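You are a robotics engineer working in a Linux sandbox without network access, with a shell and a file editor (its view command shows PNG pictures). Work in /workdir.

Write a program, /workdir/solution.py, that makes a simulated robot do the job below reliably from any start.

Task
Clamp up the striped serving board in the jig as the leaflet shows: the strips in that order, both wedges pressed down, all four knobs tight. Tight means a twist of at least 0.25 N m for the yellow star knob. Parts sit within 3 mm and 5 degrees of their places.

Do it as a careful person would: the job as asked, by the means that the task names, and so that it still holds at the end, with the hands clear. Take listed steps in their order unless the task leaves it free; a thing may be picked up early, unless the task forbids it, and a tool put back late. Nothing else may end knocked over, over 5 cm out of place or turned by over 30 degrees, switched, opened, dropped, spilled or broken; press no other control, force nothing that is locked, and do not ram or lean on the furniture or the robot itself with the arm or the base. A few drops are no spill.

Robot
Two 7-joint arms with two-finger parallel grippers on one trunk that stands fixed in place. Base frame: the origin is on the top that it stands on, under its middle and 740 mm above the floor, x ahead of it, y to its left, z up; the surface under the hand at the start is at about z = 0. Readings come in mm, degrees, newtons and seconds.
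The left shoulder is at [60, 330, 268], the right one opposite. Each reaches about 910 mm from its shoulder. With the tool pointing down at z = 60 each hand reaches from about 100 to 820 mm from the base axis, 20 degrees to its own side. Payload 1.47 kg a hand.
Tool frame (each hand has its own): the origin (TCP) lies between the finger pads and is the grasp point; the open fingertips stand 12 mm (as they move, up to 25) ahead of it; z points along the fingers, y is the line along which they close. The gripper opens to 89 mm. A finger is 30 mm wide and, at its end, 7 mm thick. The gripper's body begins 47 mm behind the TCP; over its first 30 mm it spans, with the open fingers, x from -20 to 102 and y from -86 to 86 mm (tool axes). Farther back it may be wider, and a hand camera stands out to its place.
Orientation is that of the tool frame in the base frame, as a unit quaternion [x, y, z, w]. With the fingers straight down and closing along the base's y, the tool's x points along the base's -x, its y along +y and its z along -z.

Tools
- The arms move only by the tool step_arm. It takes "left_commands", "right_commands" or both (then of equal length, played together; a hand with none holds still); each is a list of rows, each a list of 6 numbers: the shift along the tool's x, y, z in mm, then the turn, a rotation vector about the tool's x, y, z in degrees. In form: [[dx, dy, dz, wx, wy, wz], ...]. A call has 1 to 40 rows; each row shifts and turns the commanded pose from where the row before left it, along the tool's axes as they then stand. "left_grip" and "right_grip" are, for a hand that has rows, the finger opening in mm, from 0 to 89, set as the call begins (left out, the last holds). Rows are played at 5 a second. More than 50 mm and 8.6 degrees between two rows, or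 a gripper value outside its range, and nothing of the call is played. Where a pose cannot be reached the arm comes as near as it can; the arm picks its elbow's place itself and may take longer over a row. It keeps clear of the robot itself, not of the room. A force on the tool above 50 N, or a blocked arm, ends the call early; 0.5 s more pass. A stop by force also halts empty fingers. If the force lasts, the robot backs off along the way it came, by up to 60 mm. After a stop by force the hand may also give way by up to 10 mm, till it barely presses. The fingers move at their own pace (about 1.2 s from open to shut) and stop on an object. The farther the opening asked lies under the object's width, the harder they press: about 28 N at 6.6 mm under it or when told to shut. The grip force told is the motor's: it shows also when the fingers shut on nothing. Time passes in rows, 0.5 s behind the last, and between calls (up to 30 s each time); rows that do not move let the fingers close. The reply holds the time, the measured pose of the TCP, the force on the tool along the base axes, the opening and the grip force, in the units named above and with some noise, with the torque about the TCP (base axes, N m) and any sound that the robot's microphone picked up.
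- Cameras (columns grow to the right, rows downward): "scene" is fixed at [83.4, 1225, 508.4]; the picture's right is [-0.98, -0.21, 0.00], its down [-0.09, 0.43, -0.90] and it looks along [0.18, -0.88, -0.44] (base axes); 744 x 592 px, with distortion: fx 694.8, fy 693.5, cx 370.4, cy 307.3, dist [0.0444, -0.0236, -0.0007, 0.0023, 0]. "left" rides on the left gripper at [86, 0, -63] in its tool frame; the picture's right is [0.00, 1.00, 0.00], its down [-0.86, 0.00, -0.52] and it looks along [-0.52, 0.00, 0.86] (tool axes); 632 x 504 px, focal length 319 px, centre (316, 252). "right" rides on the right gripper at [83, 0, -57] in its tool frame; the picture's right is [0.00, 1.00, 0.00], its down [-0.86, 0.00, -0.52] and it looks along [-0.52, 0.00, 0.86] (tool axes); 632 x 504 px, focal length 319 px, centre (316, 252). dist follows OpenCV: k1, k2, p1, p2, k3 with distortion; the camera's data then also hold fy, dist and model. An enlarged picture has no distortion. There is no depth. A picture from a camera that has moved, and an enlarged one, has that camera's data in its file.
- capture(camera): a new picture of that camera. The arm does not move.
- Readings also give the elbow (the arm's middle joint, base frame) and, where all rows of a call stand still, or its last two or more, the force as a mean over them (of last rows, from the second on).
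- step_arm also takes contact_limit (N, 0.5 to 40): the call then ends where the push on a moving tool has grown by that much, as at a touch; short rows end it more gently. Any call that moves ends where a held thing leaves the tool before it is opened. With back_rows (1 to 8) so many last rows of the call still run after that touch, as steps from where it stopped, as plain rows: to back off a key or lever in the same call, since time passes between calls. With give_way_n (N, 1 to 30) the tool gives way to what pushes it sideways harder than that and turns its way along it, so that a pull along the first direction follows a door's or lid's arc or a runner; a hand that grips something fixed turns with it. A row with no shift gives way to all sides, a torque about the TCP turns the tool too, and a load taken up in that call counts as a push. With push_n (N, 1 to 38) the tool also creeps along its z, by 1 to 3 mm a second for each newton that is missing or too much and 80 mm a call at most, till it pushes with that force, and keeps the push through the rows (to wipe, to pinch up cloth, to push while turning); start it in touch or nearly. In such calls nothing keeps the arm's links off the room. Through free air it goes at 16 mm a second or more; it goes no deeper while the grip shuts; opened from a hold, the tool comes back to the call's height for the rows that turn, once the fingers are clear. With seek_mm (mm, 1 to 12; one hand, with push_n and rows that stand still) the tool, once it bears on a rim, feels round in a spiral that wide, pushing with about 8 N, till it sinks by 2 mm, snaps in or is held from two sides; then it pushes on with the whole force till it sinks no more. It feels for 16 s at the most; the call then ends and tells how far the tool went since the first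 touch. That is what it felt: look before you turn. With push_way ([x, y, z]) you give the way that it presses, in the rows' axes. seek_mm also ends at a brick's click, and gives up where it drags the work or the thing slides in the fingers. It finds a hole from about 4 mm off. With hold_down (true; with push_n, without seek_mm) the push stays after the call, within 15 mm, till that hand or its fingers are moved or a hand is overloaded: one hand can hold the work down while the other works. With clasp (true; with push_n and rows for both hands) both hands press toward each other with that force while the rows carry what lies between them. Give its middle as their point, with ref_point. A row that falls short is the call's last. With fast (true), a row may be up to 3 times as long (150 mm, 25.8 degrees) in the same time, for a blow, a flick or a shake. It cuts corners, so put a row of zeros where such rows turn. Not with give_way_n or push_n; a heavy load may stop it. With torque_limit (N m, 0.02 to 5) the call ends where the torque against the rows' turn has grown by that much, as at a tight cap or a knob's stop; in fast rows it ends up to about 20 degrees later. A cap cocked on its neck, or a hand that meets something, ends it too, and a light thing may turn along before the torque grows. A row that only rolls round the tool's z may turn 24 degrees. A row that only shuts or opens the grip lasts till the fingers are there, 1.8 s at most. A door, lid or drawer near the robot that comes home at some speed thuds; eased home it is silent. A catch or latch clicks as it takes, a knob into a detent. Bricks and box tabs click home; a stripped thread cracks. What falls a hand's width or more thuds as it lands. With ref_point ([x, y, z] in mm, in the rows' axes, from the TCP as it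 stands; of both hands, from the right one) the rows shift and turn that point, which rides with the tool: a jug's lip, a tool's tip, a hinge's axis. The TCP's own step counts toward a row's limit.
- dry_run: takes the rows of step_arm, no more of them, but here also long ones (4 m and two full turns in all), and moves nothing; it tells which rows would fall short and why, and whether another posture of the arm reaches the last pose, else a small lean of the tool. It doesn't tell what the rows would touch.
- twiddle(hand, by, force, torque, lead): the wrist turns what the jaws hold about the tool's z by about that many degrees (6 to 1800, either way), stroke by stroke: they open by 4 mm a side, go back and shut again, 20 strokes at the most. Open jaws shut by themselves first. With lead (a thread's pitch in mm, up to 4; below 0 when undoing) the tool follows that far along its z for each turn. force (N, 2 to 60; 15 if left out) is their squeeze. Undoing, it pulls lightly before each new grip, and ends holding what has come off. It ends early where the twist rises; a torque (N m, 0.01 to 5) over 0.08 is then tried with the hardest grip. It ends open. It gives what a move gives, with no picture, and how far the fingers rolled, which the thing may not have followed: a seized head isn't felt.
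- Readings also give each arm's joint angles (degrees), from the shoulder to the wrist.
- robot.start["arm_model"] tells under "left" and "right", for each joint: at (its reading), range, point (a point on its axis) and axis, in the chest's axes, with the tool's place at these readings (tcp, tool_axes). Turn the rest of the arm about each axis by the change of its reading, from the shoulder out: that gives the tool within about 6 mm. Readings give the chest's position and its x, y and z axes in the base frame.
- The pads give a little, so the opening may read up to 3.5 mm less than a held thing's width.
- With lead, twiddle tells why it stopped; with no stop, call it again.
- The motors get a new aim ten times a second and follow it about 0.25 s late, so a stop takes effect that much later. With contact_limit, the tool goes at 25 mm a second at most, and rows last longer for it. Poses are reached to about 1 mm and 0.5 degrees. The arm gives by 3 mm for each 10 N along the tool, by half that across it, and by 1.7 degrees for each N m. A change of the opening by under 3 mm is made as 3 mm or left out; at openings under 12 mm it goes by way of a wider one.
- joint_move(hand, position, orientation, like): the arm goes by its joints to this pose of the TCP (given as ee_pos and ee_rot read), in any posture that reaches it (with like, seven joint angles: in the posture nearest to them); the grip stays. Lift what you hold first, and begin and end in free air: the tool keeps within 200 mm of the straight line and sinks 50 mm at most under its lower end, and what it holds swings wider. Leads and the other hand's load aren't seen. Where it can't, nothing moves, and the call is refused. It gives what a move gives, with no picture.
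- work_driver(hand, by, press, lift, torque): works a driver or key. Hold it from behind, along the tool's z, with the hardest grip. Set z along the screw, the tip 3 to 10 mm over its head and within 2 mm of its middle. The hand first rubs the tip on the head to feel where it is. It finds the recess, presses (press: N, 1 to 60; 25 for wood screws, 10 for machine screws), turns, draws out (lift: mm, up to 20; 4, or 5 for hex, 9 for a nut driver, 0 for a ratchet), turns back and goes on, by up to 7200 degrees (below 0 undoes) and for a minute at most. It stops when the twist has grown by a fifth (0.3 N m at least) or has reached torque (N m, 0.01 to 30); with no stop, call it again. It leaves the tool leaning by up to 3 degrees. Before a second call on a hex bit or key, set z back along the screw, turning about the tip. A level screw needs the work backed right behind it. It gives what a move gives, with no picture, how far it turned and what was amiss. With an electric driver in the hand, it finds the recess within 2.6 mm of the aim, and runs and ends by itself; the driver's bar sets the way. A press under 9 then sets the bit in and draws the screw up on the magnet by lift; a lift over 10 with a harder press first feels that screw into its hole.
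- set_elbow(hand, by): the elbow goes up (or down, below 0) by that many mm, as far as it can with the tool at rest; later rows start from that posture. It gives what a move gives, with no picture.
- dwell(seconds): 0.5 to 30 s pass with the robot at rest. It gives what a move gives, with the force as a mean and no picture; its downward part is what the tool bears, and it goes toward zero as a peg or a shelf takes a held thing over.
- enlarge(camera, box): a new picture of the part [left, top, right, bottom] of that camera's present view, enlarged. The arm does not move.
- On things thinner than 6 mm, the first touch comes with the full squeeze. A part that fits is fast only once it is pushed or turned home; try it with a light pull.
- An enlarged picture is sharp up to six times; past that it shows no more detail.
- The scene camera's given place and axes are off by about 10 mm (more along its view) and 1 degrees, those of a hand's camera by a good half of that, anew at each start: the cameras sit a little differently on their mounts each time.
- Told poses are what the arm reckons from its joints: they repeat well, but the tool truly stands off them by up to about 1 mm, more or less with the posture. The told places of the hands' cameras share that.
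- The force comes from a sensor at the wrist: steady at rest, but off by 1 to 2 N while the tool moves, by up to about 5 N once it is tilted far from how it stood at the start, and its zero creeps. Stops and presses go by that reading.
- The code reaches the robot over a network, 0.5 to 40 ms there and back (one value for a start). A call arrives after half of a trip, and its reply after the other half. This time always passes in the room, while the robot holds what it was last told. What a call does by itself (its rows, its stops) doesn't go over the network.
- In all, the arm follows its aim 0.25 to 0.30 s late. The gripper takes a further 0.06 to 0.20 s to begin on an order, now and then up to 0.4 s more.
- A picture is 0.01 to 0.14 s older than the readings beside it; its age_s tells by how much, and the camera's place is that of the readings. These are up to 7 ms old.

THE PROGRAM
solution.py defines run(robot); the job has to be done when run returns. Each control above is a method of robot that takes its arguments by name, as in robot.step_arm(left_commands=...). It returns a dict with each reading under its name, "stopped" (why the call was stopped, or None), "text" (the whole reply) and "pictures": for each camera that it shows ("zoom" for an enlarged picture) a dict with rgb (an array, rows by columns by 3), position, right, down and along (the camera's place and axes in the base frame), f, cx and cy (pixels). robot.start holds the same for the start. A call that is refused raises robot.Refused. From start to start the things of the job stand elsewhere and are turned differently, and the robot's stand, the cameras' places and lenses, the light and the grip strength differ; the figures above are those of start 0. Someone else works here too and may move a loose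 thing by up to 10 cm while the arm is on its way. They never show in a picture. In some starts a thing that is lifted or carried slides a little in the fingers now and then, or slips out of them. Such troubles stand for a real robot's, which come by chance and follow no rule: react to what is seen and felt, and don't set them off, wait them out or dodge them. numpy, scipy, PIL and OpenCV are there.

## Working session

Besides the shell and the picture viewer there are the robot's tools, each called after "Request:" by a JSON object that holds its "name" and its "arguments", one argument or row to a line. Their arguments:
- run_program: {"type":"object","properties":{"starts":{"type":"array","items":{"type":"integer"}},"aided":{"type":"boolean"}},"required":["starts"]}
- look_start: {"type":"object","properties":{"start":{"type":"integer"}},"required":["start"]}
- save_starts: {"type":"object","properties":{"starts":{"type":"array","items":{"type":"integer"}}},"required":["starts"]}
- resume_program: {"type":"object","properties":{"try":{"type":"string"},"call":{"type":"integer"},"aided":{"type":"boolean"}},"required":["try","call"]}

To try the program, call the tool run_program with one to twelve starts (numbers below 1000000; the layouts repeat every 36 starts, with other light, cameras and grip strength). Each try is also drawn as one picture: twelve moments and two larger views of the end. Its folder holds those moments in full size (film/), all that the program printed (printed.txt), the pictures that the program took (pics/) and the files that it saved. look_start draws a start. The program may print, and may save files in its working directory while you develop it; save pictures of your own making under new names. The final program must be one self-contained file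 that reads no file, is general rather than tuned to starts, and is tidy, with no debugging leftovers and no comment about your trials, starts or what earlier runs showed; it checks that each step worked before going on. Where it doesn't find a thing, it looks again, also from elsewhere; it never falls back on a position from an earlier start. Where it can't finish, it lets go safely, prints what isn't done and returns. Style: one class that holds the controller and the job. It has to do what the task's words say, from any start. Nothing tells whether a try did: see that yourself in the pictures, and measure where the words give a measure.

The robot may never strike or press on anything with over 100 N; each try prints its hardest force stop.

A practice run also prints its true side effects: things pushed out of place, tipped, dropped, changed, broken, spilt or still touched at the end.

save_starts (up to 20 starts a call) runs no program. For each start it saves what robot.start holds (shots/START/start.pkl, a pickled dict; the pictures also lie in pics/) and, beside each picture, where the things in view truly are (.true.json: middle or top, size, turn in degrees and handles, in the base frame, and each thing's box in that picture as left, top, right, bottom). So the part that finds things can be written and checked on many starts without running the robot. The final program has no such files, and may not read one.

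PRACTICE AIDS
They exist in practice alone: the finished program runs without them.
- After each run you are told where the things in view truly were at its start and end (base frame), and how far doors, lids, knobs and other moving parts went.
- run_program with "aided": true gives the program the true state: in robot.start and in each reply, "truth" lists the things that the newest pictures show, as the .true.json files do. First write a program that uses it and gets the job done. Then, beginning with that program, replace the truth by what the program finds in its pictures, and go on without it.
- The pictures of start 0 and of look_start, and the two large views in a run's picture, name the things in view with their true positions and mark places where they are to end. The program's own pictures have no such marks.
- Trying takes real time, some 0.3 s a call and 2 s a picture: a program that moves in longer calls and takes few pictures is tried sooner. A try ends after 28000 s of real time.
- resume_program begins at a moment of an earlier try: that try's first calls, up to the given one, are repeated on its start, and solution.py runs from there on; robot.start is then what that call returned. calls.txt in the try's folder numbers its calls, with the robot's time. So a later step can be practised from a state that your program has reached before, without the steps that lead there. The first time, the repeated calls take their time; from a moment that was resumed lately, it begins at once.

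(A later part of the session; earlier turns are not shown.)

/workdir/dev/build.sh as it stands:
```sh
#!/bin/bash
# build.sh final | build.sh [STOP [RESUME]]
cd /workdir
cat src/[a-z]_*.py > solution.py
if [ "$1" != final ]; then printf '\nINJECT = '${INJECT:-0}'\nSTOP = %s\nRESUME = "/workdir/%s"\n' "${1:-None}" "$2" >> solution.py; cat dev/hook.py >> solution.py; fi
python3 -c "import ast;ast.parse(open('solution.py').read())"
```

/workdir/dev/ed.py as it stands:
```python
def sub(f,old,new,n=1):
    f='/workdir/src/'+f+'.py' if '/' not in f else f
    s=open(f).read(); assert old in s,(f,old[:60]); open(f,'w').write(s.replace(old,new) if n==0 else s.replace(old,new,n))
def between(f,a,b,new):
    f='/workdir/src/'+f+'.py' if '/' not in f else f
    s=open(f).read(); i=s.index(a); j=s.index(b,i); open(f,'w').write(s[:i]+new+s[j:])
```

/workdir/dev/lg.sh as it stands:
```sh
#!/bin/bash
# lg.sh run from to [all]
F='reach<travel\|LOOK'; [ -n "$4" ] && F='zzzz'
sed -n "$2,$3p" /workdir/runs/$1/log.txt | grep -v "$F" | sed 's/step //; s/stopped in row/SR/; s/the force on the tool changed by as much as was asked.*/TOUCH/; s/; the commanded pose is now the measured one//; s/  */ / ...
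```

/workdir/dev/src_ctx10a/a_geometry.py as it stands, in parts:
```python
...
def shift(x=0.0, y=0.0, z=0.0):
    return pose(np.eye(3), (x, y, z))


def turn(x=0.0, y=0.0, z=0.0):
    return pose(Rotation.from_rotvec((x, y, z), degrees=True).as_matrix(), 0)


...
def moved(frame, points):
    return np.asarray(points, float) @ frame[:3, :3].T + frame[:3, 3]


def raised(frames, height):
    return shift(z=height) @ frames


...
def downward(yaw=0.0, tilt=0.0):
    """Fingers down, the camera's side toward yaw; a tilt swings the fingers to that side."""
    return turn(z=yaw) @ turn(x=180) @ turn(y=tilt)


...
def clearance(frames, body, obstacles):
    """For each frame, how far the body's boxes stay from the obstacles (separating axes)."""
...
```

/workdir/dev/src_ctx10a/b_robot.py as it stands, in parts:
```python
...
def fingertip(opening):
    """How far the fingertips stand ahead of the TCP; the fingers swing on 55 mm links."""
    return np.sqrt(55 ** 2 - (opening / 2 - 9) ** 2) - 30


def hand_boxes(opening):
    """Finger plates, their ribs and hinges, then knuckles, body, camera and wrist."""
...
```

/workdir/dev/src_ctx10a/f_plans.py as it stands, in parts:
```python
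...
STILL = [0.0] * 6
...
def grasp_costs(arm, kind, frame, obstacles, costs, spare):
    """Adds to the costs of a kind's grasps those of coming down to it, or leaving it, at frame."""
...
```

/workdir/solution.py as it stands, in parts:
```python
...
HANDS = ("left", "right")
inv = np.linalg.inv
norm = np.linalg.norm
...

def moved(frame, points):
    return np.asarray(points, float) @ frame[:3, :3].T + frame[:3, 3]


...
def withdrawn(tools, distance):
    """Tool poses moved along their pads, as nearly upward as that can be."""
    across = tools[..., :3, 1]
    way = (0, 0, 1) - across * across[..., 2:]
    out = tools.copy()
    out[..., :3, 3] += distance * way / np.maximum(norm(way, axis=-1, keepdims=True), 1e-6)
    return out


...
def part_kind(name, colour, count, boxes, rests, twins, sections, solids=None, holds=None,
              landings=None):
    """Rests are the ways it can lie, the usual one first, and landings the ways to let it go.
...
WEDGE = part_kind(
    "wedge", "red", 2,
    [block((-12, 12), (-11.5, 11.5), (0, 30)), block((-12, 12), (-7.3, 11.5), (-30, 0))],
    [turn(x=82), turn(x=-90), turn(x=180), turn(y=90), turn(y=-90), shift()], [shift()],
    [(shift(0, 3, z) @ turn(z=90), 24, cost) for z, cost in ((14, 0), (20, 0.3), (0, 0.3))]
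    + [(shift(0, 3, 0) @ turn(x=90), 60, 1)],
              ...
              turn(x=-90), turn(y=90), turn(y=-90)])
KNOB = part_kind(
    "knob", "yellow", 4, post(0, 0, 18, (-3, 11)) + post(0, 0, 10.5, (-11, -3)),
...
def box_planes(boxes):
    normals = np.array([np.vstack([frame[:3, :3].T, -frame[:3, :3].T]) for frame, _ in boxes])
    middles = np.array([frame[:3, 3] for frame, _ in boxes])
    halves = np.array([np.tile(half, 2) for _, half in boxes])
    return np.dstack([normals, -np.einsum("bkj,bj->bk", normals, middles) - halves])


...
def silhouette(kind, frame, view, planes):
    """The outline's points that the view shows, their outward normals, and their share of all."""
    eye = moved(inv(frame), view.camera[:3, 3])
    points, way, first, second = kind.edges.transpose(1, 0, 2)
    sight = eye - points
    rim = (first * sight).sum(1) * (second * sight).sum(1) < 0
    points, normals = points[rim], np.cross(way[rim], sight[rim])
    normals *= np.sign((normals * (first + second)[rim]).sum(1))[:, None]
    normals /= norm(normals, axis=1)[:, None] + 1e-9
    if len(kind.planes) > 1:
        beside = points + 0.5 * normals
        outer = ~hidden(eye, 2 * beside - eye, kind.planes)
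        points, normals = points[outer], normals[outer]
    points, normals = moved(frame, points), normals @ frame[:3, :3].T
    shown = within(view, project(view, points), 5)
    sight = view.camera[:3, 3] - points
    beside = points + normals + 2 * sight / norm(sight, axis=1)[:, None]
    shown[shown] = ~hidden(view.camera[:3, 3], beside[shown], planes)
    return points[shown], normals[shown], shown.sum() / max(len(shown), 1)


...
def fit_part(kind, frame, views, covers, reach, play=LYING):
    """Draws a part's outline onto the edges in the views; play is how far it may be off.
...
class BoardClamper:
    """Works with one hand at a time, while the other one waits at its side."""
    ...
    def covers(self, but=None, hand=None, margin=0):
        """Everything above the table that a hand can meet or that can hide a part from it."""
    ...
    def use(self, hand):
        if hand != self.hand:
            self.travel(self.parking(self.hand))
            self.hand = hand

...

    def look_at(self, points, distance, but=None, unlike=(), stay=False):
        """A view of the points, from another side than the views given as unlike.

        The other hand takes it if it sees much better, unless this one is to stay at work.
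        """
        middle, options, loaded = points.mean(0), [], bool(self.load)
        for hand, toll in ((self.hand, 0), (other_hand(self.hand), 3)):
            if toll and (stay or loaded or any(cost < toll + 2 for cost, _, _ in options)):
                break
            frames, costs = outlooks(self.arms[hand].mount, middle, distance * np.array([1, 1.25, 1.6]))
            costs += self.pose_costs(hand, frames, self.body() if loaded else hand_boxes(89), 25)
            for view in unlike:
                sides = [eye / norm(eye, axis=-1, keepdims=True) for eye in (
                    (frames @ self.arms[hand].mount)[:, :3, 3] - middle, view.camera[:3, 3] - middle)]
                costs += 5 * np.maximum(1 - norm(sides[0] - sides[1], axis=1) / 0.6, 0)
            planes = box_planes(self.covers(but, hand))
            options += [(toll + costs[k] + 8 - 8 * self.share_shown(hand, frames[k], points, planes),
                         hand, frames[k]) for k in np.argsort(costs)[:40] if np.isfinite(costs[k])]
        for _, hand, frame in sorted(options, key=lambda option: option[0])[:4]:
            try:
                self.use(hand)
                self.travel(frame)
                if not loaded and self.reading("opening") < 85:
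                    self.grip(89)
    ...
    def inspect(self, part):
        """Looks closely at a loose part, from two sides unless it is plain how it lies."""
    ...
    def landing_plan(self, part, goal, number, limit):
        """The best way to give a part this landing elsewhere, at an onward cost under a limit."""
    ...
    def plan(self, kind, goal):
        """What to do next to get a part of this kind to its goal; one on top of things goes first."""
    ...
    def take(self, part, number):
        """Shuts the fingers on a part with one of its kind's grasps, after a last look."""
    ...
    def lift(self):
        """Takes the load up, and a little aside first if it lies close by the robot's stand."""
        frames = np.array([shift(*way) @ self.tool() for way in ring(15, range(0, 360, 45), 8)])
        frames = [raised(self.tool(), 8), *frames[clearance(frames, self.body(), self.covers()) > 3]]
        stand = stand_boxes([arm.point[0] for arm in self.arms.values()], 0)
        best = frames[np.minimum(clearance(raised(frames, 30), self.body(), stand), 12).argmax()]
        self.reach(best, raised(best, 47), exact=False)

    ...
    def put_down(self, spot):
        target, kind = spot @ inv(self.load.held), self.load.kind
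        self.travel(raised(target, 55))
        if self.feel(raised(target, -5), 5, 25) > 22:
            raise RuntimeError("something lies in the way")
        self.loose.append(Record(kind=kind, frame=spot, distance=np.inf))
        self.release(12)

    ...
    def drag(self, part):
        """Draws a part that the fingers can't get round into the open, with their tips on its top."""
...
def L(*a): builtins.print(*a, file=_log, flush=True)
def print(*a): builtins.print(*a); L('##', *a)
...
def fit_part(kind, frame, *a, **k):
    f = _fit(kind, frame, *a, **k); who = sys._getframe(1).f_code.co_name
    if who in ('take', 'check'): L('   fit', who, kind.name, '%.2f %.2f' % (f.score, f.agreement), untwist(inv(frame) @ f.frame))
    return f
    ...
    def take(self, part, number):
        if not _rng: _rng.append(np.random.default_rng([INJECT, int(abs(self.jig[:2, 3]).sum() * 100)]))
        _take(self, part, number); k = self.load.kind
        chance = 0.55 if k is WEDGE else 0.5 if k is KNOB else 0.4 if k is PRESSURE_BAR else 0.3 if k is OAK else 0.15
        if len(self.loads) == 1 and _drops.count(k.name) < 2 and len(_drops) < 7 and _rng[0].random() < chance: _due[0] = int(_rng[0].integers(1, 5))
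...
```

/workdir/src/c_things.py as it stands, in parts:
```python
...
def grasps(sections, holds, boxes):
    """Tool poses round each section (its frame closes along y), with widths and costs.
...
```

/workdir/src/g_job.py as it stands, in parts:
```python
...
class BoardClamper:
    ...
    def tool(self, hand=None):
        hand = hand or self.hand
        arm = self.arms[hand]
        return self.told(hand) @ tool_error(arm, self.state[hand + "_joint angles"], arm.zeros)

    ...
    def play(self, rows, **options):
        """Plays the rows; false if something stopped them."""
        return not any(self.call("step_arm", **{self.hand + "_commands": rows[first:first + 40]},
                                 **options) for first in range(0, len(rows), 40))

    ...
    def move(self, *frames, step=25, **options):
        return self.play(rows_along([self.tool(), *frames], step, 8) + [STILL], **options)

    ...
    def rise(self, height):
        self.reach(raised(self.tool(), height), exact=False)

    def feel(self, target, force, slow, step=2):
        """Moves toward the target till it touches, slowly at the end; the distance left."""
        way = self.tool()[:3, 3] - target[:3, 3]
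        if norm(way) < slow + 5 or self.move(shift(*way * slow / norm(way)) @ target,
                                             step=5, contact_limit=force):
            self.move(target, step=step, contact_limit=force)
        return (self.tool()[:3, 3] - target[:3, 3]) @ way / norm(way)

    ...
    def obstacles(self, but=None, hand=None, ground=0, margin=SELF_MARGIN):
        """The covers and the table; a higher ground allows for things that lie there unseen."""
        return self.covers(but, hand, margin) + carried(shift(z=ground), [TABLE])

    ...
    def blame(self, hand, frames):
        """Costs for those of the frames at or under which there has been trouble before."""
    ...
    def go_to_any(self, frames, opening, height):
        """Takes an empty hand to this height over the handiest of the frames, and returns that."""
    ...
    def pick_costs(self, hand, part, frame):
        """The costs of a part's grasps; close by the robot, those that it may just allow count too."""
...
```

```bash
cd /workdir; W=260 dev/lg.sh 038_start3 1192 1220 all; echo; W=260 dev/lg.sh 029_start3 918 940 all; echo;  W=260 dev/lg.sh 023_start6 843 861 all; W=260 dev/lg.sh 023_start6 896 918 all
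```

```text
 plan ('knob',array([158.1,310.3,11.2]),'left',23.5,array([190. ,149.5,11. ]),array([ -9. ,6.6,22.3,46.7,143.6,-12.5]))
895 1608/1947 r reach<travel<use<fetch 6 p [268.2,252.1,241.9] F [0.5,0.2,-0.4] T-0.02,0.10,0.06 o 88.8 q [ 47 31 8 82 46 77 -110] 
896 1610/1949 r join swing<travel<use<fetch 0 p [567.8,-76.3,311.2] F [-0.1,-0.1,-0.1] T0.01,0.03,0.00 o 88.8 q [ 6 20 6 83 35 84 -83] 
897 1611/1950 r join swing<travel<use<fetch 0 p [542.0,-494.1,375.4] F [0.5,-0.1,-0.1] T0.00,0.08,0.04 o 88.8 q [-32 10 2 82 23 93 -55] 
898 1614/1951 r join swing<travel<use<fetch 0 p [245.5,-733.8,439.0] F [0.3,-0.2,-0.2] T0.01,0.05,0.03 o 88.8 q [-51 0 -20 82 11 100 -27] 
899 1616/1953 r join swing<travel<use<fetch 0 p [-96.3,-665.0,500.4] F [0.5,-0.1,-0.3] T-0.01,0.10,0.02 o 88.8 q [-110 -11 -3 83 0 108 0] 
900 1618/1954 l grip<take<take<fetch 1 {'left_grip': 52.5} p [-96.8,665.7,499.2] F [0.4,0.2,0.3] T-0.04,0.07,0.01 o 52.1 q [-110 -11 -3 83 -1 108 0] 
901 1620/1955 l join swing<travel<take<take 0 p [119.4,604.8,473.8] F [0.2,0.7,0.3] T-0.11,0.03,-0.02 o 52.1 q [-74 -21 -4 95 1 115 6] 
902 1621/1956 l join swing<travel<take<take 0 p [210.9,448.9,446.6] F [0.4,0.5,-0.1] T-0.09,0.07,-0.03 o 52.1 q [-43 -32 -1 107 5 123 11] 
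903 1623/1957 l join swing<travel<take<take 0 p [168.6,313.8,417.5] F [0.0,0.5,0.0] T-0.09,0.02,0.04 o 52.1 q [ -8 -42 0 120 8 131 17] 
904 1626/1959 l reach<travel<take<take 15 p [168.2,314.7,109.0] F [0.2,0.6,0.0] T-0.09,0.04,0.04 o 52.1 q [ -8 -40 0 171 8 78 10] left hand out of reach,approached as far as the arm can: row 14 (row 14: the arm would meet the robot's body; short by 21.0 mm and
905 1627/1960 l reach<travel<take<take 2 p [168.1,314.8,109.1] F [0.2,0.6,0.0] T-0.09,0.05,0.04 o 52.1 q [ -8 -41 0 171 8 78 10] left hand out of reach,approached as far as the arm can: row 1 (row 1: the arm would meet the robot's body; short by 21.0 mm and 1.
906 1628/1960 l reach<travel<take<take 2 p [168.1,314.8,109.2] F [0.2,0.6,0.0] T-0.09,0.05,0.04 o 52.1 q [ -8 -41 0 171 8 78 10] left hand out of reach,approached as far as the arm can: row 1 (row 1: the arm would meet the robot's body; short by 21.0 mm and 1.
## Starting a knob: the arm fell short.
907 1629/1961 l grip<recover 1 {'left_grip': 60.1} p [168.1,314.8,109.2] F [0.3,0.5,0.1] T-0.08,0.07,0.03 o 60.0 q [ -8 -41 0 171 8 78 10] 
908 1630/1962 l recover 3 p [168.2,315.4,149.0] F [0.4,0.5,-0.2] T-0.08,0.09,0.02 o 60.0 q [ -9 -46 0 167 7 88 11] 
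909 1633/1964 l reach<travel<look_at<look_over 11 p [167.9,313.9,389.7] F [0.1,0.6,-0.2] T-0.10,0.05,0.04 o 60.0 q [ -8 -44 0 126 8 127 17] 
910 1636/1966 l join swing<travel<look_at<look_over 0 p [184.1,276.4,346.5] F [0.3,-0.1,0.2] T-0.01,0.05,0.07 o 60.0 q [ 26 -51 6 136 -5 113 148] 
911 1638/1967 l reach<travel<look_at<look_over 3 p [185.1,276.9,316.6] F [0.3,0.5,0.4] T-0.10,0.03,0.08 o 60.0 q [ 26 -53 6 141 -5 109 148] 
912 1639/1967 l grip<look_at<look_over<scan 1 {'left_grip': 89.0} p [185.1,276.9,316.4] F [0.3,0.1,0.5] T-0.05,0.04,0.08 o 88.8 q [ 26 -53 6 141 -5 109 148] 
913 LOOK look_at look_over
 plan ('knob',array([158.1,310.3,11.2]),'left',27.5,array([190. ,149.5,11. ]),array([-12.8,9.3,18.8,147.3,-47.8,61. ]))
914 1659/2000 l grip<take<take<fetch 1 {'left_grip': 52.5} p [185.1,276.9,316.4] F [0.3,0.1,0.6] T-0.05,0.03,0.08 o 52.8 q [ 26 -53 6 141 -5 109 148] 
915 1666/2004 l join swing<travel<take<take 0 p [173.1,316.3,429.2] F [0.1,0.6,-0.2] T-0.08,0.05,0.05 o 52.8 q [ 8 -33 -14 116 10 137 -152] 
916 1670/2006 l reach<travel<take<take 15 p [173.0,317.8,103.4] F [0.2,0.2,-0.5] T-0.06,0.09,0.02 o 52.8 q [ 10 -18 -21 161 3 79 -167] left hand out of reach,approached as far as the arm can: row 14 (row 14: the arm would meet the robot's body; short by 18.0 m
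917 1670/2007 l reach<travel<take<take 2 p [173.0,317.9,102.2] F [0.5,0.6,-0.3] T-0.09,0.11,0.03 o 52.8 q [ 10 -18 -21 161 3 79 -167] left hand out of reach,approached as far as the arm can: row 1 (row 1: the arm would meet the robot's body; short by 18.0 mm a
918 1671/2007 l reach<travel<take<take 2 p [173.1,317.9,102.3] F [0.4,0.5,-0.3] T-0.09,0.09,0.04 o 52.8 q [ 10 -18 -21 161 3 79 -167] left hand out of reach,approached as far as the arm can: row 1 (row 1: the arm would meet the robot's body; short by 18.0 mm a
## Starting a knob: the arm fell short.
919 1672/2008 l grip<recover 1 {'left_grip': 60.8} p [173.1,317.9,102.3] F [0.5,0.5,-0.3] T-0.08,0.10,0.04 o 60.7 q [ 10 -18 -21 161 3 79 -167] 

 plan ('knob',array([159.6,309.9,11.3]),'left',11.2,array([190. ,149.7,11. ]),array([-17.9,-13. ,26.2,-46.7,143.6,12.5]))
698 1347/1540 r reach<travel<use<fetch 3 p [279.2,52.6,219.2] F [0.5,-0.1,-0.1] T0.02,0.10,0.00 o 46.1 q [ 39 -5 19 123 2 61 90] 
699 1350/1541 r join swing<travel<use<fetch 0 p [485.9,-200.8,291.0] F [0.4,-0.2,-0.1] T0.01,0.07,0.00 o 46.1 q [ 2 -6 13 113 1 72 68] 
700 1351/1542 r join swing<travel<use<fetch 0 p [446.4,-527.4,364.2] F [0.4,-0.1,-0.1] T-0.01,0.06,0.01 o 46.1 q [-37 -8 9 103 0 84 45] 
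701 1353/1542 r join swing<travel<use<fetch 0 p [193.8,-715.0,435.1] F [0.4,-0.2,-0.1] T0.04,0.07,0.01 o 46.1 q [-73 -10 2 93 0 96 22] 
702 1355/1544 r join swing<travel<use<fetch 0 p [-95.3,-665.4,499.6] F [0.6,0.2,-0.1] T-0.02,0.10,0.01 o 46.1 q [-110 -11 -3 83 0 108 0] 
703 1357/1544 l grip<take<fetch<start_knob 1 {'left_grip': 52.5} p [-96.5,665.7,499.4] F [0.0,0.4,0.1] T-0.06,0.02,0.02 o 52.1 q [-109 -11 -3 83 -1 108 0] 
704 1359/1545 l join swing<travel<take<fetch 0 p [128.4,635.6,389.4] F [0.2,0.3,-0.3] T-0.07,0.03,-0.02 o 52.1 q [-74 -22 -4 110 1 101 5] 
705 1360/1546 l join swing<travel<take<fetch 0 p [238.2,472.5,270.7] F [-0.1,0.7,-0.3] T-0.12,0.02,0.00 o 52.1 q [-43 -32 0 137 4 94 7] 
706 1362/1547 l join swing<travel<take<fetch 0 p [180.5,318.6,151.9] F [0.2,0.6,-0.1] T-0.09,0.06,0.05 o 52.1 q [ -7 -42 0 164 6 87 11] 
707 1363/1547 l reach<travel<take<fetch 3 p [179.8,319.1,92.0] F [0.5,0.6,-0.3] T-0.10,0.11,0.05 o 52.1 q [ -7 -33 0 170 7 72 10] 
708 LOOK take new
 fit take knob 0.74 0.80 [ 0.3 0.5 0. -0. 0. -0.9]
709 1364/1548 l reach<take<fetch<start_knob 2 p [180.4,319.4,77.3] F [0.3,0.5,-0.3] T-0.08,0.08,0.04 o 52.1 q [ -7 -30 0 171 7 68 10] 
710 1366/1549 l feel<take<fetch<start_knob 5 {'contact': 6} p [180.4,319.2,61.5] F [0.3,0.7,-0.5] T-0.11,0.09,0.05 o 52.1 q [ -7 -26 0 172 7 63 9] 
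711 1369/1551 l feel<take<fetch<start_knob 14 {'contact': 6} p [180.0,319.2,38.5] F [0.2,0.4,-0.6] T-0.08,0.10,0.04 o 52.1 q [ -6 -20 0 173 8 56 8] 
 feel 1.4
712 1371/1552 l grip<take<fetch<start_knob 1 {'left_grip': 27.5} p [180.0,319.2,38.4] F [0.0,0.4,-0.2] T-0.08,0.05,0.04 o 35.5 q [ -6 -20 0 173 8 56 8] 
 take [ -5.7 -0. 35. 46.7 -143.7 -12.5]
713 1372/1553 l reach<lift<fetch<start_knob 4 p [179.8,319.2,93.2] F [0.1,0.3,-0.4] T-0.05,0.06,0.03 o 35.5 q [ -7 -33 0 170 7 72 10] 
714 1375/1555 l reach<travel<put_down<fetch 10 p [179.2,317.4,423.8] F [0.6,0.5,-0.4] T-0.08,0.11,0.03 o 35.5 q [ -7 -40 -1 118 7 131 17] 
715 1377/1556 l join swing<travel<put_down<fetch 0 p [255.7,237.0,251.9] F [0.0,0.4,0.0] T-0.07,0.01,0.11 o 35.5 q [ 34 -28 0 138 -8 95 -6] 
716 1378/1558 l join swing<travel<put_down<fetch 0 p [176.9,131.3,92.7] F [0.1,0.3,0.3] T-0.09,0.02,0.05 o 35.5 q [ 75 -17 3 159 -24 60 -31] 

 plan ('knob',array([ 52.8,-248.5,11. ]),'left',16.7,array([190. ,-89.4,11. ]),array([-11.1,-0. ,19.3,0. ,150. ,0. ]))
636 1170/1268 r join swing<travel<use<fetch 0 p [306.0,-420.6,222.0] F [0.7,-0.3,-1.4] T0.01 o 88.3 q [ -20 -11 -6 130 7 94 -112] 
637 1172/1269 r join swing<travel<use<fetch 0 p [184.9,-650.2,353.6] F [0.8,0.0,-1.6] T0.03 o 88.3 q [-66 -12 -4 107 3 100 -55] 
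638 1174/1271 r join swing<travel<use<fetch 0 p [-95.9,-665.5,499.2] F [0.5,-0.1,-0.9] T0.01 o 88.3 q [-110 -11 -3 83 0 108 0] 
639 1176/1272 l grip<take<fetch<start_knob 1 {'left_grip': 52.5} p [-96.2,665.1,499.6] F [-0.1,0.2,-0.1] T-0.01 o 52.8 q [-110 -11 -3 83 0 108 0] 
640 1178/1273 l join swing<travel<travel<take 0 p [153.0,699.5,460.4] F [0.0,0.2,0.3] T-0.01 o 52.8 q [-70 -13 -4 92 0 101 -33] 
641 1180/1273 l join swing<travel<travel<take 0 p [369.7,562.3,418.6] F [-0.2,0.1,0.2] T-0.02 o 52.8 q [-34 -15 -2 101 0 94 -68] 
642 1182/1275 l join swing<travel<travel<take 0 p [447.5,318.2,374.8] F [-0.3,0.1,0.1] T-0.02 o 52.8 q [ 3 -16 -1 110 0 86 -104] 
643 1184/1275 l join swing<travel<travel<take 0 p [349.3,80.8,330.5] F [-0.1,0.4,0.3] T-0.02 o 52.8 q [ 40 -19 0 119 0 79 -139] 
644 1185/1276 l join swing<travel<travel<take 0 p [316.3,-121.2,209.0] F [-0.6,-0.1,0.1] T0.00 o 52.8 q [ 50 0 13 124 -16 40 -145] 
645 1188/1277 l join swing<travel<travel<take 0 p [53.3,-236.9,84.9] F [-0.1,0.0,0.0] T-0.01 o 52.8 q [ 77 20 8 130 -33 0 -152] 
646 LOOK take new
 fit take knob 0.74 0.80 [1.1 0.2 0. 0. 0. 2.5]
647 1188/1279 l reach<take<fetch<start_knob 2 p [53.4,-237.7,82.8] F [-0.2,0.1,0.1] T-0.01 o 52.8 q [ 79 20 6 129 -34 0 -150] left hand out of reach,approached as far as the arm can: row 1 (row 1: the arm would meet the robot's body; short by 12.0 mm and 2.0 d
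648 1189/1279 l reach<take<fetch<start_knob 2 p [53.5,-237.9,82.0] F [-0.2,0.4,0.0] T0.00 o 52.8 q [ 79 20 6 129 -34 0 -150] left hand out of reach,approached as far as the arm can: row 1 (row 1: the arm would meet the robot's body; short by 12.0 mm and 2.0 de
649 1190/1279 l reach<take<fetch<start_knob 2 p [53.5,-237.9,82.0] F [-0.1,0.4,0.0] T-0.01 o 52.8 q [ 79 20 6 129 -34 0 -150] left hand out of reach,approached as far as the arm can: row 1 (row 1: the arm would meet the robot's body; short by 12.0 mm and 2.0 d
650 1191/1280 l reach<take<fetch<start_knob 2 p [52.7,-236.6,84.9] F [-0.5,0.4,0.0] T0.01 o 52.8 q [ 78 20 7 130 -34 0 -151] 
## Starting a knob: the arm fell short.
651 1192/1281 l grip<recover 1 {'left_grip': 60.8} p [52.8,-236.7,85.3] F [-0.2,0.1,0.2] T0.00 o 60.7 q [ 78 20 7 130 -34 0 -151] 
 plan ('knob',array([ 52.4,-247.9,11. ]),'right',21.9,array([190. ,-29.4,11. ]),array([-15.1,-0. ,26.2,0. ,150. ,0. ]))
680 1251/1339 l join swing<travel<use<fetch 0 p [466.8,339.0,351.6] F [0.0,0.2,-0.5] T-0.02 o 88.8 q [ 0 -2 -5 98 7 97 -113] 
681 1253/1340 l join swing<travel<use<fetch 0 p [369.6,583.6,401.4] F [-0.2,0.4,-0.3] T-0.02 o 88.8 q [-36 -5 -5 93 4 101 -74] 
682 1254/1341 l join swing<travel<use<fetch 0 p [146.1,708.5,451.8] F [0.1,-0.2,-0.3] T-0.02 o 88.8 q [-74 -8 -4 88 2 105 -37] 
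683 1256/1341 l join swing<travel<use<fetch 0 p [-96.3,664.4,500.1] F [-0.1,0.3,-0.2] T-0.03 o 88.8 q [-110 -11 -3 83 0 108 0] 
684 1257/1342 r grip<take<fetch<start_knob 1 {'right_grip': 52.5} p [-95.2,-665.1,499.4] F [0.7,-0.2,-0.7] T0.01 o 52.3 q [-110 -11 -3 83 0 108 1] 
685 1260/1344 r join swing<travel<take<fetch 0 p [148.0,-631.6,484.8] F [0.7,-0.4,-1.3] T0.02 o 52.3 q [-70 -17 -2 90 0 113 1] 
686 1261/1344 r join swing<travel<take<fetch 0 p [277.8,-467.1,469.6] F [1.0,0.0,-0.6] T0.02 o 52.3 q [-29 -24 -1 98 0 118 1] 
687 1264/1346 r join swing<travel<take<fetch 0 p [260.9,-297.1,454.6] F [0.5,-0.6,-0.5] T-0.03 o 52.3 q [ 10 -30 -1 105 0 123 2] 
688 1265/1347 r join swing<travel<take<fetch 0 p [153.4,-213.8,438.8] F [0.2,-0.5,0.1] T-0.03 o 52.3 q [ 48 -36 0 112 1 128 1] 
689 1267/1347 r join swing<travel<take<fetch 0 p [52.6,-232.9,423.0] F [0.6,-0.7,0.4] T-0.02 o 52.3 q [ 88 -42 1 119 1 133 0] 
690 1270/1349 r reach<travel<take<fetch 10 p [52.5,-231.7,92.0] F [0.0,-0.4,0.8] T0.02 o 52.3 q [ 87 -39 4 173 3 75 0] 
691 LOOK take new
 fit take knob 0.73 0.78 [-0.5 0.1 -0. 0. 0. 2.1]
692 1271/1350 r reach<take<fetch<start_knob 2 p [52.9,-232.5,77.2] F [0.4,-0.8,0.6] T-0.01 o 52.3 q [ 88 -35 5 174 3 71 -1] 
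693 1273/1351 r feel<take<fetch<start_knob 4 {'contact': 6} p [51.7,-232.5,61.8] F [0.5,-0.3,0.4] T-0.02 o 52.3 q [ 88 -31 5 175 3 66 -1] 
694 1276/1353 r feel<take<fetch<start_knob 14 {'contact': 6} p [52.4,-231.7,37.5] F [0.0,-0.6,0.6] T0.02 o 52.3 q [ 88 -24 6 176 4 57 -1] 
 feel 0.3
695 1278/1354 r grip<take<fetch<start_knob 1 {'right_grip': 27.5} p [52.4,-231.7,37.5] F [0.4,-0.7,1.0] T0.00 o 35.5 q [ 87 -24 6 176 4 57 0] 
 take [ -0.4 0. 30.8 -0. -150.1 -0. ]
696 1280/1355 r reach<rise<fetch<start_knob 3 p [52.0,-232.0,93.2] F [0.2,-0.7,-0.3] T0.00 o 35.5 q [ 89 -39 3 173 3 75 0] 
697 1282/1357 r reach<travel<put_down<fetch 10 p [51.9,-231.0,422.5] F [0.3,-0.9,0.2] T0.00 o 35.5 q [ 87 -42 2 119 1 133 0] 
698 1284/1359 r join swing<travel<put_down<fetch 0 p [114.3,-68.1,285.5] F [0.1,-0.5,0.5] T0.02 o 35.5 q [ 82 -15 -1 122 -3 102 -4] 
```

```bash
cd /workdir; cp -r src dev/src_ctx11a; grep -c "drag" runs/03[78]_*/log.txt | tr '\n' ' '; python3 - <<'E'
exec(open('dev/ed.py').read())
between('g_job','    def pick_costs(self, hand, part, frame):','    def place_costs','''    def pick_costs(self, hand, part, frame):
        """The costs of a part's grasps if it lies at this frame."""
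        costs = part.kind.grasps.cost + self.blame(hand, frame @ part.kind.grasps.frame)
        return grasp_costs(self.arms[hand], part.kind, frame, self.obstacles(part, hand), costs, 7)

''')
between('g_job','        x, y, _ = part.frame[:3, 3]\n        top = shift(x, y, moved','    def hand_over','''        top = shift(*part.frame[:2, 3], moved(part.frame, part.kind.points)[:, 2].max())
        tools = np.array([
            shift(*way / 10) @ top @ downward(yaw) @ turn(x=40 * lean) @ shift(0, -7 * lean, -fingertip(0))
            for yaw in range(0, 360, 30) for lean in (0, -1, 1)])
        clear = clearance(shift(*way) @ raised(tools, 8), hand_boxes(0), others) > 3
        start = self.go_to_any(tools[clear] if clear.any() else tools[::3], 0, 8)
        part.distance, press = np.inf, {"push_n": 5, "push_way": (-start[2, :3]).tolist()}
        if abs(self.feel(raised(start, -6), 2, 14) - 6) < 5:
            self.play([STILL] * 3, **press)
            self.move(shift(*way) @ self.tool(), step=4, **press)
            part.frame = shift(*way) @ part.frame
        self.rise(60)

''')
E
(python3 dev/t_plan.py $(seq 0 17) > /tmp/p1.txt &  python3 dev/t_plan.py $(seq 18 35) > /tmp/p2.txt; wait); cat /tmp/p1.txt /tmp/p2.txt
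```

```text
runs/037_start15/log.txt:0 runs/037_start22/log.txt:0 runs/037_start23/log.txt:0 runs/037_start26/log.txt:0 runs/037_start27/log.txt:0 runs/037_start28/log.txt:0 runs/037_start29/log.txt:0 runs/037_start30/log.txt:0 runs/038_start15/log.txt:0 runs/038_start21/log.txt:0 runs/038_start27/log.txt:0 runs/038_start3/log.txt:0 runs/038_start31/log.txt:0 runs/038_start32/log.txt:22 runs/038_start33/log.txt:0 runs/038_start34/log.txt:0 runs/038_start35/log.txt:0 runs/038_start6/log.txt:0 
Still running in the background as job /tmp/bash_jobs.1000/f562fde2a8b2 (pid 13629).
```

```bash
cd /workdir; sleep 60; cat /tmp/p1.txt /tmp/p2.txt | cut -c1-170; grep -n "drag\|^## " runs/038_start32/log.txt | cut -c1-190 | head -40
```

```text
0 l1 l1 l1 l1 l1 l1 l1 l0 l7/37 rRELAY9/23 l1 r1 r1 l1 lRELAY11/45 - 40s
1 l1 l1 l1 l1 l1 l1 r1 r0 r6/52 rRELAY8/8 r1 r1 r-0 r0 r0 - 29s
2 l1 l1 l1 l1/15 l1 l1 l1 l0 l4/37 r5/37 r1 r1 r1 l1 r6 - 24s
3 l1 l1 l1 l1 l2 l1/15 l1 l0 r6/37 lRELAY7/7 l1 r1 r1 rRELAY4 linf - 49s
4 l1 l1 l1 l1 l1 l1/15 l1 l0 l4/37 rRELAY7/8 r1 r1 rRELAY5/15 lRELAY5/15 lRELAY7/30 - 62s
5 l1 l1 l1 l1 l1 l1 l1 l0 lRELAY7/7 - l1 r1 lRELAY8/30 rRELAY6/30 lRELAY7/30 - 51s
6 l1 l1 l1 l1 r1 r1 r1 r0 r6/37 lRELAY7/8 r1 r1 r-0 r0 linf - 26s
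7 l1 l1 l1 l1 l1 l2 l1 l0 lRELAY8/8 rRELAY9/23 r1 r1 l1 rRELAY5/15 lRELAY6/30 - 36s
8 l1 l1 l1 l1 l1 l1 l1 l0 rRELAY8/8 r8/37 r1 r1 r4 lRELAY8/15 rRELAY7/30 - 34s
9 l1 l1 l1 l1 l1 l1/15 r1 r0 l6/37 lRELAY8/8 r1 r2/15 r0 r-0 rRELAY5/15 - 25s
10 l1 l1 l1 l1 l1 l1 l1 l0 l4/37 rRELAY8/7 r1 r1 r0 r3 rRELAY5/15 - 22s
11 l2 l1 l1 l1 l2/15 r3/15 r2 r0 r4/37 - r1 r1 r-0 r-0 r0 rRELAY7/30 29s
12 l1 l1 l1 l1 l1 l1/15 l1 l0 l7/52 lRELAY7/8 l1 r1 r1 rRELAY6/15 rRELAY5/15 - 37s
13 l1 l1 l1 l2/15 l1/15 r1 r1/15 r0 l6/52 r7/52 r1 r1 r-0 r0 r0 - 21s
14 l1 l1 l1 l1 l1 l1 l1/15 r1 l5/52 rRELAY8/7 r1 r1 r-0 r0 rRELAY6/30 - 28s
15 l1/15 l1/15 l1 l1 l1 r1 r1 r0 r4/37 lRELAY8/8 r1 r1 l1 l4 rRELAY7/15 - 23s
16 l1 l1 l1 l1 l1 r2 l1 l0 r1 lRELAY7/8 r1 r1 r0 r-0 rRELAY5/15 - 27s
17 l1 l1 l1 l1 l1 l1 l1 l0 l4/37 lRELAY8/8 r1 r1 r0 r1 rRELAY6/30 - 24s
18 l1 l1 l1 l1/15 l1 l2 r1 r0 rRELAY8/8 lRELAY8/7 r1 r2/15 r0 r0 rRELAY6/30 - 35s
19 l1 l1 l1 l1/15 l1 l1 l1 r1 r4/37 rRELAY8/8 r1 r1 r0 r-0 lRELAY6/30 - 35s
20 l1 l1 l1 l1 l1 l1 l1 l0 l4/37 lRELAY12/38 l1 l1 lRELAY5/15 lRELAY6/30 lRELAY7/30 - 72s
21 l1 l1 l1 l1 l1 l2/15 l1 l0 l6/37 rRELAY9/8 l1 l1 l1 rRELAY3 - - 30s
22 l1 l1 l1 l1/15 l1 l1 l1 r1 rRELAY7/7 lRELAY7/7 r1 r1 r0 l1 lRELAY6/30 - 25s
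23 l1 l1 l1 l1 l1 l1 l1 l0 l5/37 rRELAY8/8 r1 r1 r0 r-0 l2 - 21s
24 l1 l1 l1 l1 l1 l1 r2 r0 r3/15 r5/37 r1 r1 r0 r0 r7 - 19s
25 l1 l1 l1 l1 l1 l1 l1 l0 r5/37 r5/37 r1 r1 r-0 r-0 rRELAY6/15 - 21s
26 l1 l1 l1 l1 l2 l1 l1 l0 r6/52 rRELAY9/23 r1 r1 r1 l5 rRELAY11/45 - 26s
27 l1 l1 l1 l1 l1 l1 l1 l0 r5/37 r5/37 r1 l1 l2 lRELAY6/30 lRELAY9/30 - 33s
28 l1/15 l1 l1/15 l1 l1 l1 r2 r0 r4/37 lRELAY7/8 r1 r1 r0 l2 r2 - 19s
29 l1/15 l1 l1 l1 l1 l1 l1 r1 r4/37 r5/37 r1 r1 r0 r-0 r5 - 18s
30 l1 l1 l1 l1 l1 l1/15 r1 r0 r6/37 lRELAY7/8 r1 r1 r0 r-0 lRELAY6/30 - 26s
31 l1 l1 l1 l1 l1 l1 l1/15 r1 r4/37 l5/37 r1 r1 r0 r3 rRELAY6/30 - 23s
32 l1/15 l1 l1 l1/15 r2 r2/15 r1 r0 r5/37 lRELAY7/7 r1 r1 r0 l0 lRELAY6/30 - 22s
33 l1 l1/15 l1 l1 l1 l1/15 r2 r0 r5/37 lRELAY8/7 - - l0 l0 l5 lRELAY5/15 32s
34 l1 l1 l1 l1 l1 l1 l1 l0 l4/37 rRELAY8/8 l1 l1 lRELAY7/15 lRELAY6/30 rRELAY6/30 - 47s
35 l1 l1 l1 l1 l1 l1 l1 r1 r4/37 lRELAY7/7 r1 r1 r0 r-0 r4 - 22s
155:## Laying strip 2: INJECTED drop.
285:## Laying strip 4: INJECTED drop.
557:## Setting a wedge: INJECTED drop.
634:## Setting a wedge: INJECTED drop.
827:## Laying an oak bar: INJECTED drop.
942:## Starting a knob: INJECTED drop.
971:## Starting a knob: INJECTED drop.
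1152:855 1537/1788 r step grip<go_to_any<drag<fetch 1 {'right_grip': 0.0} p [459.8, -27.9, 133.2] F [-0.4, -0.1, 0.8] T0.01,-0.09,0.03 o 0.0 q [ 40  13   0 116 -12  52 -71]  
1153:856 1538/1790 r join swing<travel<go_to_any<drag 0  p [475.7, -51.4, 130.5] F [0.1, -0.8, 0.7] T0.08,-0.01,0.02 o 0.0 q [ 33  12   0 118   0  49 -86]  
1154:857 1540/1791 r step reach<travel<go_to_any<drag 4  p [475.9, -52.3, 70.3] F [0.2, -0.2, 0.9] T0.00,-0.01,0.02 o 0.0 q [ 32  18   1 120   0  40 -85]  
1155:858 1542/1793 r step feel<drag<fetch<start_knob 9 {'contact_limit': 2} p [475.1, -51.3, 61.4] F [-0.1, -0.1, 1.3] T-0.01,-0.05,0.02 o 0.0 q [ 32  19   1 121   0  39 -85] stopped in row 
1157:859 1543/1794 r step drag<fetch<start_knob 3 {'push_n': 5} p [475.3, -51.1, 61.3] F [-1.5, -0.5, 5.1] T-0.04,-0.01,0.02 o 0.0 q [ 32  19   1 121   0  39 -85]  
1158:860 1546/1801 r step drag<fetch<start_knob 15 {'push_n': 5} p [468.2, -103.7, 62.8] F [4.5, 4.5, 3.3] T-0.17,0.16,-0.08 o 0.0 q [ 28  14   0 128   0  36 -90]  
1159:861 1548/1803 r step reach<rise<drag<fetch 4  p [465.4, -106.0, 119.9] F [-0.1, -0.3, 1.1] T0.01,-0.05,0.02 o 0.0 q [ 27   7   1 127   0  45 -91]  
1263:945 1733/2063 l step grip<go_to_any<drag<fetch 1 {'left_grip': 0.0} p [427.2, 77.3, 154.5] F [1.7, -1.0, -1.4] T0.14,0.25,0.00 o 0.0 q [ 20   0  14 128   0  50  55]  
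1264:946 1735/2064 l join swing<travel<go_to_any<drag 0  p [462.8, -59.0, 112.6] F [1.6, -1.3, -1.8] T0.22,0.25,0.00 o 0.0 q [ 43  24   0 104   0  51 104]  
1265:947 1736/2065 l step reach<travel<go_to_any<drag 4  p [462.2, -58.8, 54.4] F [1.8, -1.5, -1.9] T0.22,0.25,0.00 o 0.0 q [ 43  29   0 106   0  43 103]  
1266:948 1738/2067 l step feel<drag<fetch<start_knob 9 {'contact_limit': 2} p [462.8, -59.5, 45.4] F [1.6, -1.6, -1.3] T0.22,0.21,0.00 o 0.0 q [ 43  31   0 106   0  42 104] stopped in row 6 
1268:949 1739/2069 l step drag<fetch<start_knob 3 {'push_n': 5} p [464.2, -60.4, 45.4] F [-0.6, 0.8, 6.8] T0.28,0.25,0.02 o 0.0 q [ 43  31   0 106   0  42 104]  
1269:950 1743/2077 l step drag<fetch<start_knob 15 {'push_n': 5} p [474.4, -107.0, 45.4] F [-4.1, 15.0, 9.1] T-0.26,0.12,-0.50 o 0.0 q [ 45  37   1  95   0  47 106]  
1270:951 1744/2080 l step reach<rise<drag<fetch 4  p [472.7, -113.6, 102.9] F [1.8, -1.0, -2.1] T0.15,0.26,-0.01 o 0.0 q [ 46  33   0  91   0  55 107]  
1271:952 1745/2081 l step reach<rise<drag<fetch 2  p [474.8, -106.9, 105.4] F [2.1, -1.4, -2.0] T0.20,0.29,0.01 o 0.0 q [ 45  32   0  93   0  54 106]  
1281:959 1767/2110 l step grip<go_to_any<drag<fetch 1 {'left_grip': 0.0} p [448.7, -147.7, 161.0] F [1.7, -1.5, -2.4] T0.28,0.22,0.06 o 0.0 q [ 52  35   1  78 -10  71 -61]  
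1282:960 1768/2112 l join swing<travel<go_to_any<drag 0  p [476.9, -107.0, 158.3] F [1.9, -1.6, -1.8] T0.23,0.27,0.00 o 0.0 q [  44   29    2   88    0   62 -103]  
1283:961 1770/2113 l step reach<travel<go_to_any<drag 6  p [476.2, -106.8, 53.6] F [1.7, -1.1, -1.7] T0.17,0.23,0.00 o 0.0 q [  44   37    2   94   -2   48 -102]  
1284:962 1772/2115 l step feel<drag<fetch<start_knob 9 {'contact_limit': 2} p [475.9, -106.6, 45.3] F [1.6, -1.1, -1.2] T0.19,0.24,-0.01 o 0.0 q [  43   38    3   94   -2   47 -102] stopped 
1286:963 1773/2116 l step drag<fetch<start_knob 3 {'push_n': 5} p [477.3, -108.0, 45.5] F [-0.1, 1.0, 7.2] T0.19,0.31,-0.01 o 0.0 q [  43   38    3   93   -2   48 -102]  
1287:964 1776/2123 l step drag<fetch<start_knob 9 {'push_n': 5} p [484.6, -134.2, 45.4] F [2.0, 4.9, 5.7] T0.07,0.33,-0.18 o 0.0 q [  45   43    3   86   -2   51 -101]  
1288:965 1777/2126 l step reach<rise<drag<fetch 4  p [481.7, -135.8, 100.6] F [1.5, -1.2, -2.2] T0.18,0.22,0.00 o 0.0 q [  44   38    4   84   -3   57 -100]  
```

```bash
cd /workdir
python3 - <<'E'
exec(open('dev/ed.py').read())
sub('g_job','''    def look_at(self, points, distance, but=None, unlike=(), stay=False):
        """A view of the points, from another side than the views given as unlike.
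''','''    def look_at(self, points, distance, but=None, unlike=(), stay=False, along=None):
        """A view of the points, from another side than the views given as unlike, or along a line.
''')
between('g_job','''            for view in unlike:
                sides =''','            planes = box_planes(self.covers(but, hand))','''            sides = unit((frames @ self.arms[hand].mount)[:, :3, 3] - middle)
            for view in unlike:
                costs += 5 * np.maximum(1 - norm(sides - unit(view.camera[:3, 3] - middle), axis=1) / 0.6, 0)
            if along is not None:
                costs += 12 * np.maximum(0.7 - abs(sides @ along), 0)
''')
sub('a_geometry','''def moved(frame''','''def unit(vectors):
    return vectors / np.maximum(norm(vectors, axis=-1, keepdims=True), 1e-9)


def moved(frame''')
sub('a_geometry','''    way = (0, 0, 1) - across * across[..., 2:]
    out = tools.copy()
    out[..., :3, 3] += distance * way / np.maximum(norm(way, axis=-1, keepdims=True), 1e-6)
''','''    out = tools.copy()
    out[..., :3, 3] += distance * unit((0, 0, 1) - across * across[..., 2:])
''')
sub('e_parts','''    normals *= np.sign((normals * (first + second)[rim]).sum(1))[:, None]
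    normals /= norm(normals, axis=1)[:, None] + 1e-9
''','''    normals = unit(normals) * np.sign((normals * (first + second)[rim]).sum(1))[:, None]
''')
sub('e_parts','''    sight = view.camera[:3, 3] - points
    beside = points + normals + 2 * sight / norm(sight, axis=1)[:, None]
''','''    beside = points + normals + 2 * unit(view.camera[:3, 3] - points)
''')
sub('c_things','''KNOB = part_kind(''','''# This turn swaps a wedge's flat and sloped faces; only the slant of its ends shows it.
FACE_ABOUT = shift(y=2.1) @ turn(x=4) @ turn(z=180) @ turn(x=-4) @ shift(y=-2.1)
KNOB = part_kind(''')
E
cat > dev/x_uf.py <<'E'

def _probe(self):
    for part in list(self.loose):
        if part.kind is KNOB and min(norm(part.frame[:2,3]-(60,s*330)) for s in (1,-1))<125:
            c=part.frame[:2,3].copy()
            for k in range(2):
                near=lambda: min((p for p in self.loose if p.kind is KNOB),key=lambda p:norm(p.frame[:2,3]-c))
                self.inspect(near()); p=near()
                cost=min(self.pick_costs(h,p,p.frame).min() for h in HANDS)
                L('KNOB',p.frame[:3,3],cost)
                if k==0:
                    try: self.drag(p)
                    except RuntimeError as e: print('drag:',e)
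                    c=p.frame[:2,3].copy()
def _sides(self,p,tag):
    pts=moved(p.frame,WEDGE.points); views=[]
    for k in range(3):
        views.append(self.look_at(pts,150,p,views,along=p.frame[:3,0])); v=views[-1]
        fits=[fit_part(WEDGE,f,[v],self.covers(p),6) for f in (p.frame,p.frame@FACE_ABOUT)]
        e=unit(moved(inv(p.frame),v.camera[:3,3]))
        L('SIDE',tag,v.n,'up',p.frame[2,:3],'e',e,'%.2f %.2f'%tuple(f.score for f in fits),[t['centre'] for t in self.state.get('truth',[]) if t['name']=='wedge'])
def _wedge(self,i):
    goal=shift(50,-79.5,62)
    c=[p for p in self.loose if p.kind is WEDGE and not hasattr(self,'done') or p.kind is WEDGE and norm(p.frame[:2,3]-self.done)>25][0].frame[:2,3].copy()
    near=lambda: min((p for p in self.loose if p.kind is WEDGE),key=lambda p:norm(p.frame[:2,3]-c))
    self.inspect(near()); _sides(self,near(),'U')
    for number in (3,4):
        p=near(); plan=self.landing_plan(p,goal,number,np.inf)
        if np.isinf(plan.cost): print('no landing',number); return
        self.use(plan.hand); self.take(p,plan.grasp); self.lift(); self.put_down(plan.spot); c=plan.spot[:2,3]; self.done=c
        self.inspect(near())
    _sides(self,near(),'F')
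    self.done=near().frame[:2,3]
BoardClamper.steps=lambda s:[('survey',s.survey),('drag',_probe,s),('wedge',_wedge,s,0),('wedge',_wedge,s,1)]
E
dev/build.sh; cat dev/x_uf.py >> solution.py; python3 -c "import ast;ast.parse(open('solution.py').read())"
```

```text
(no output)
```

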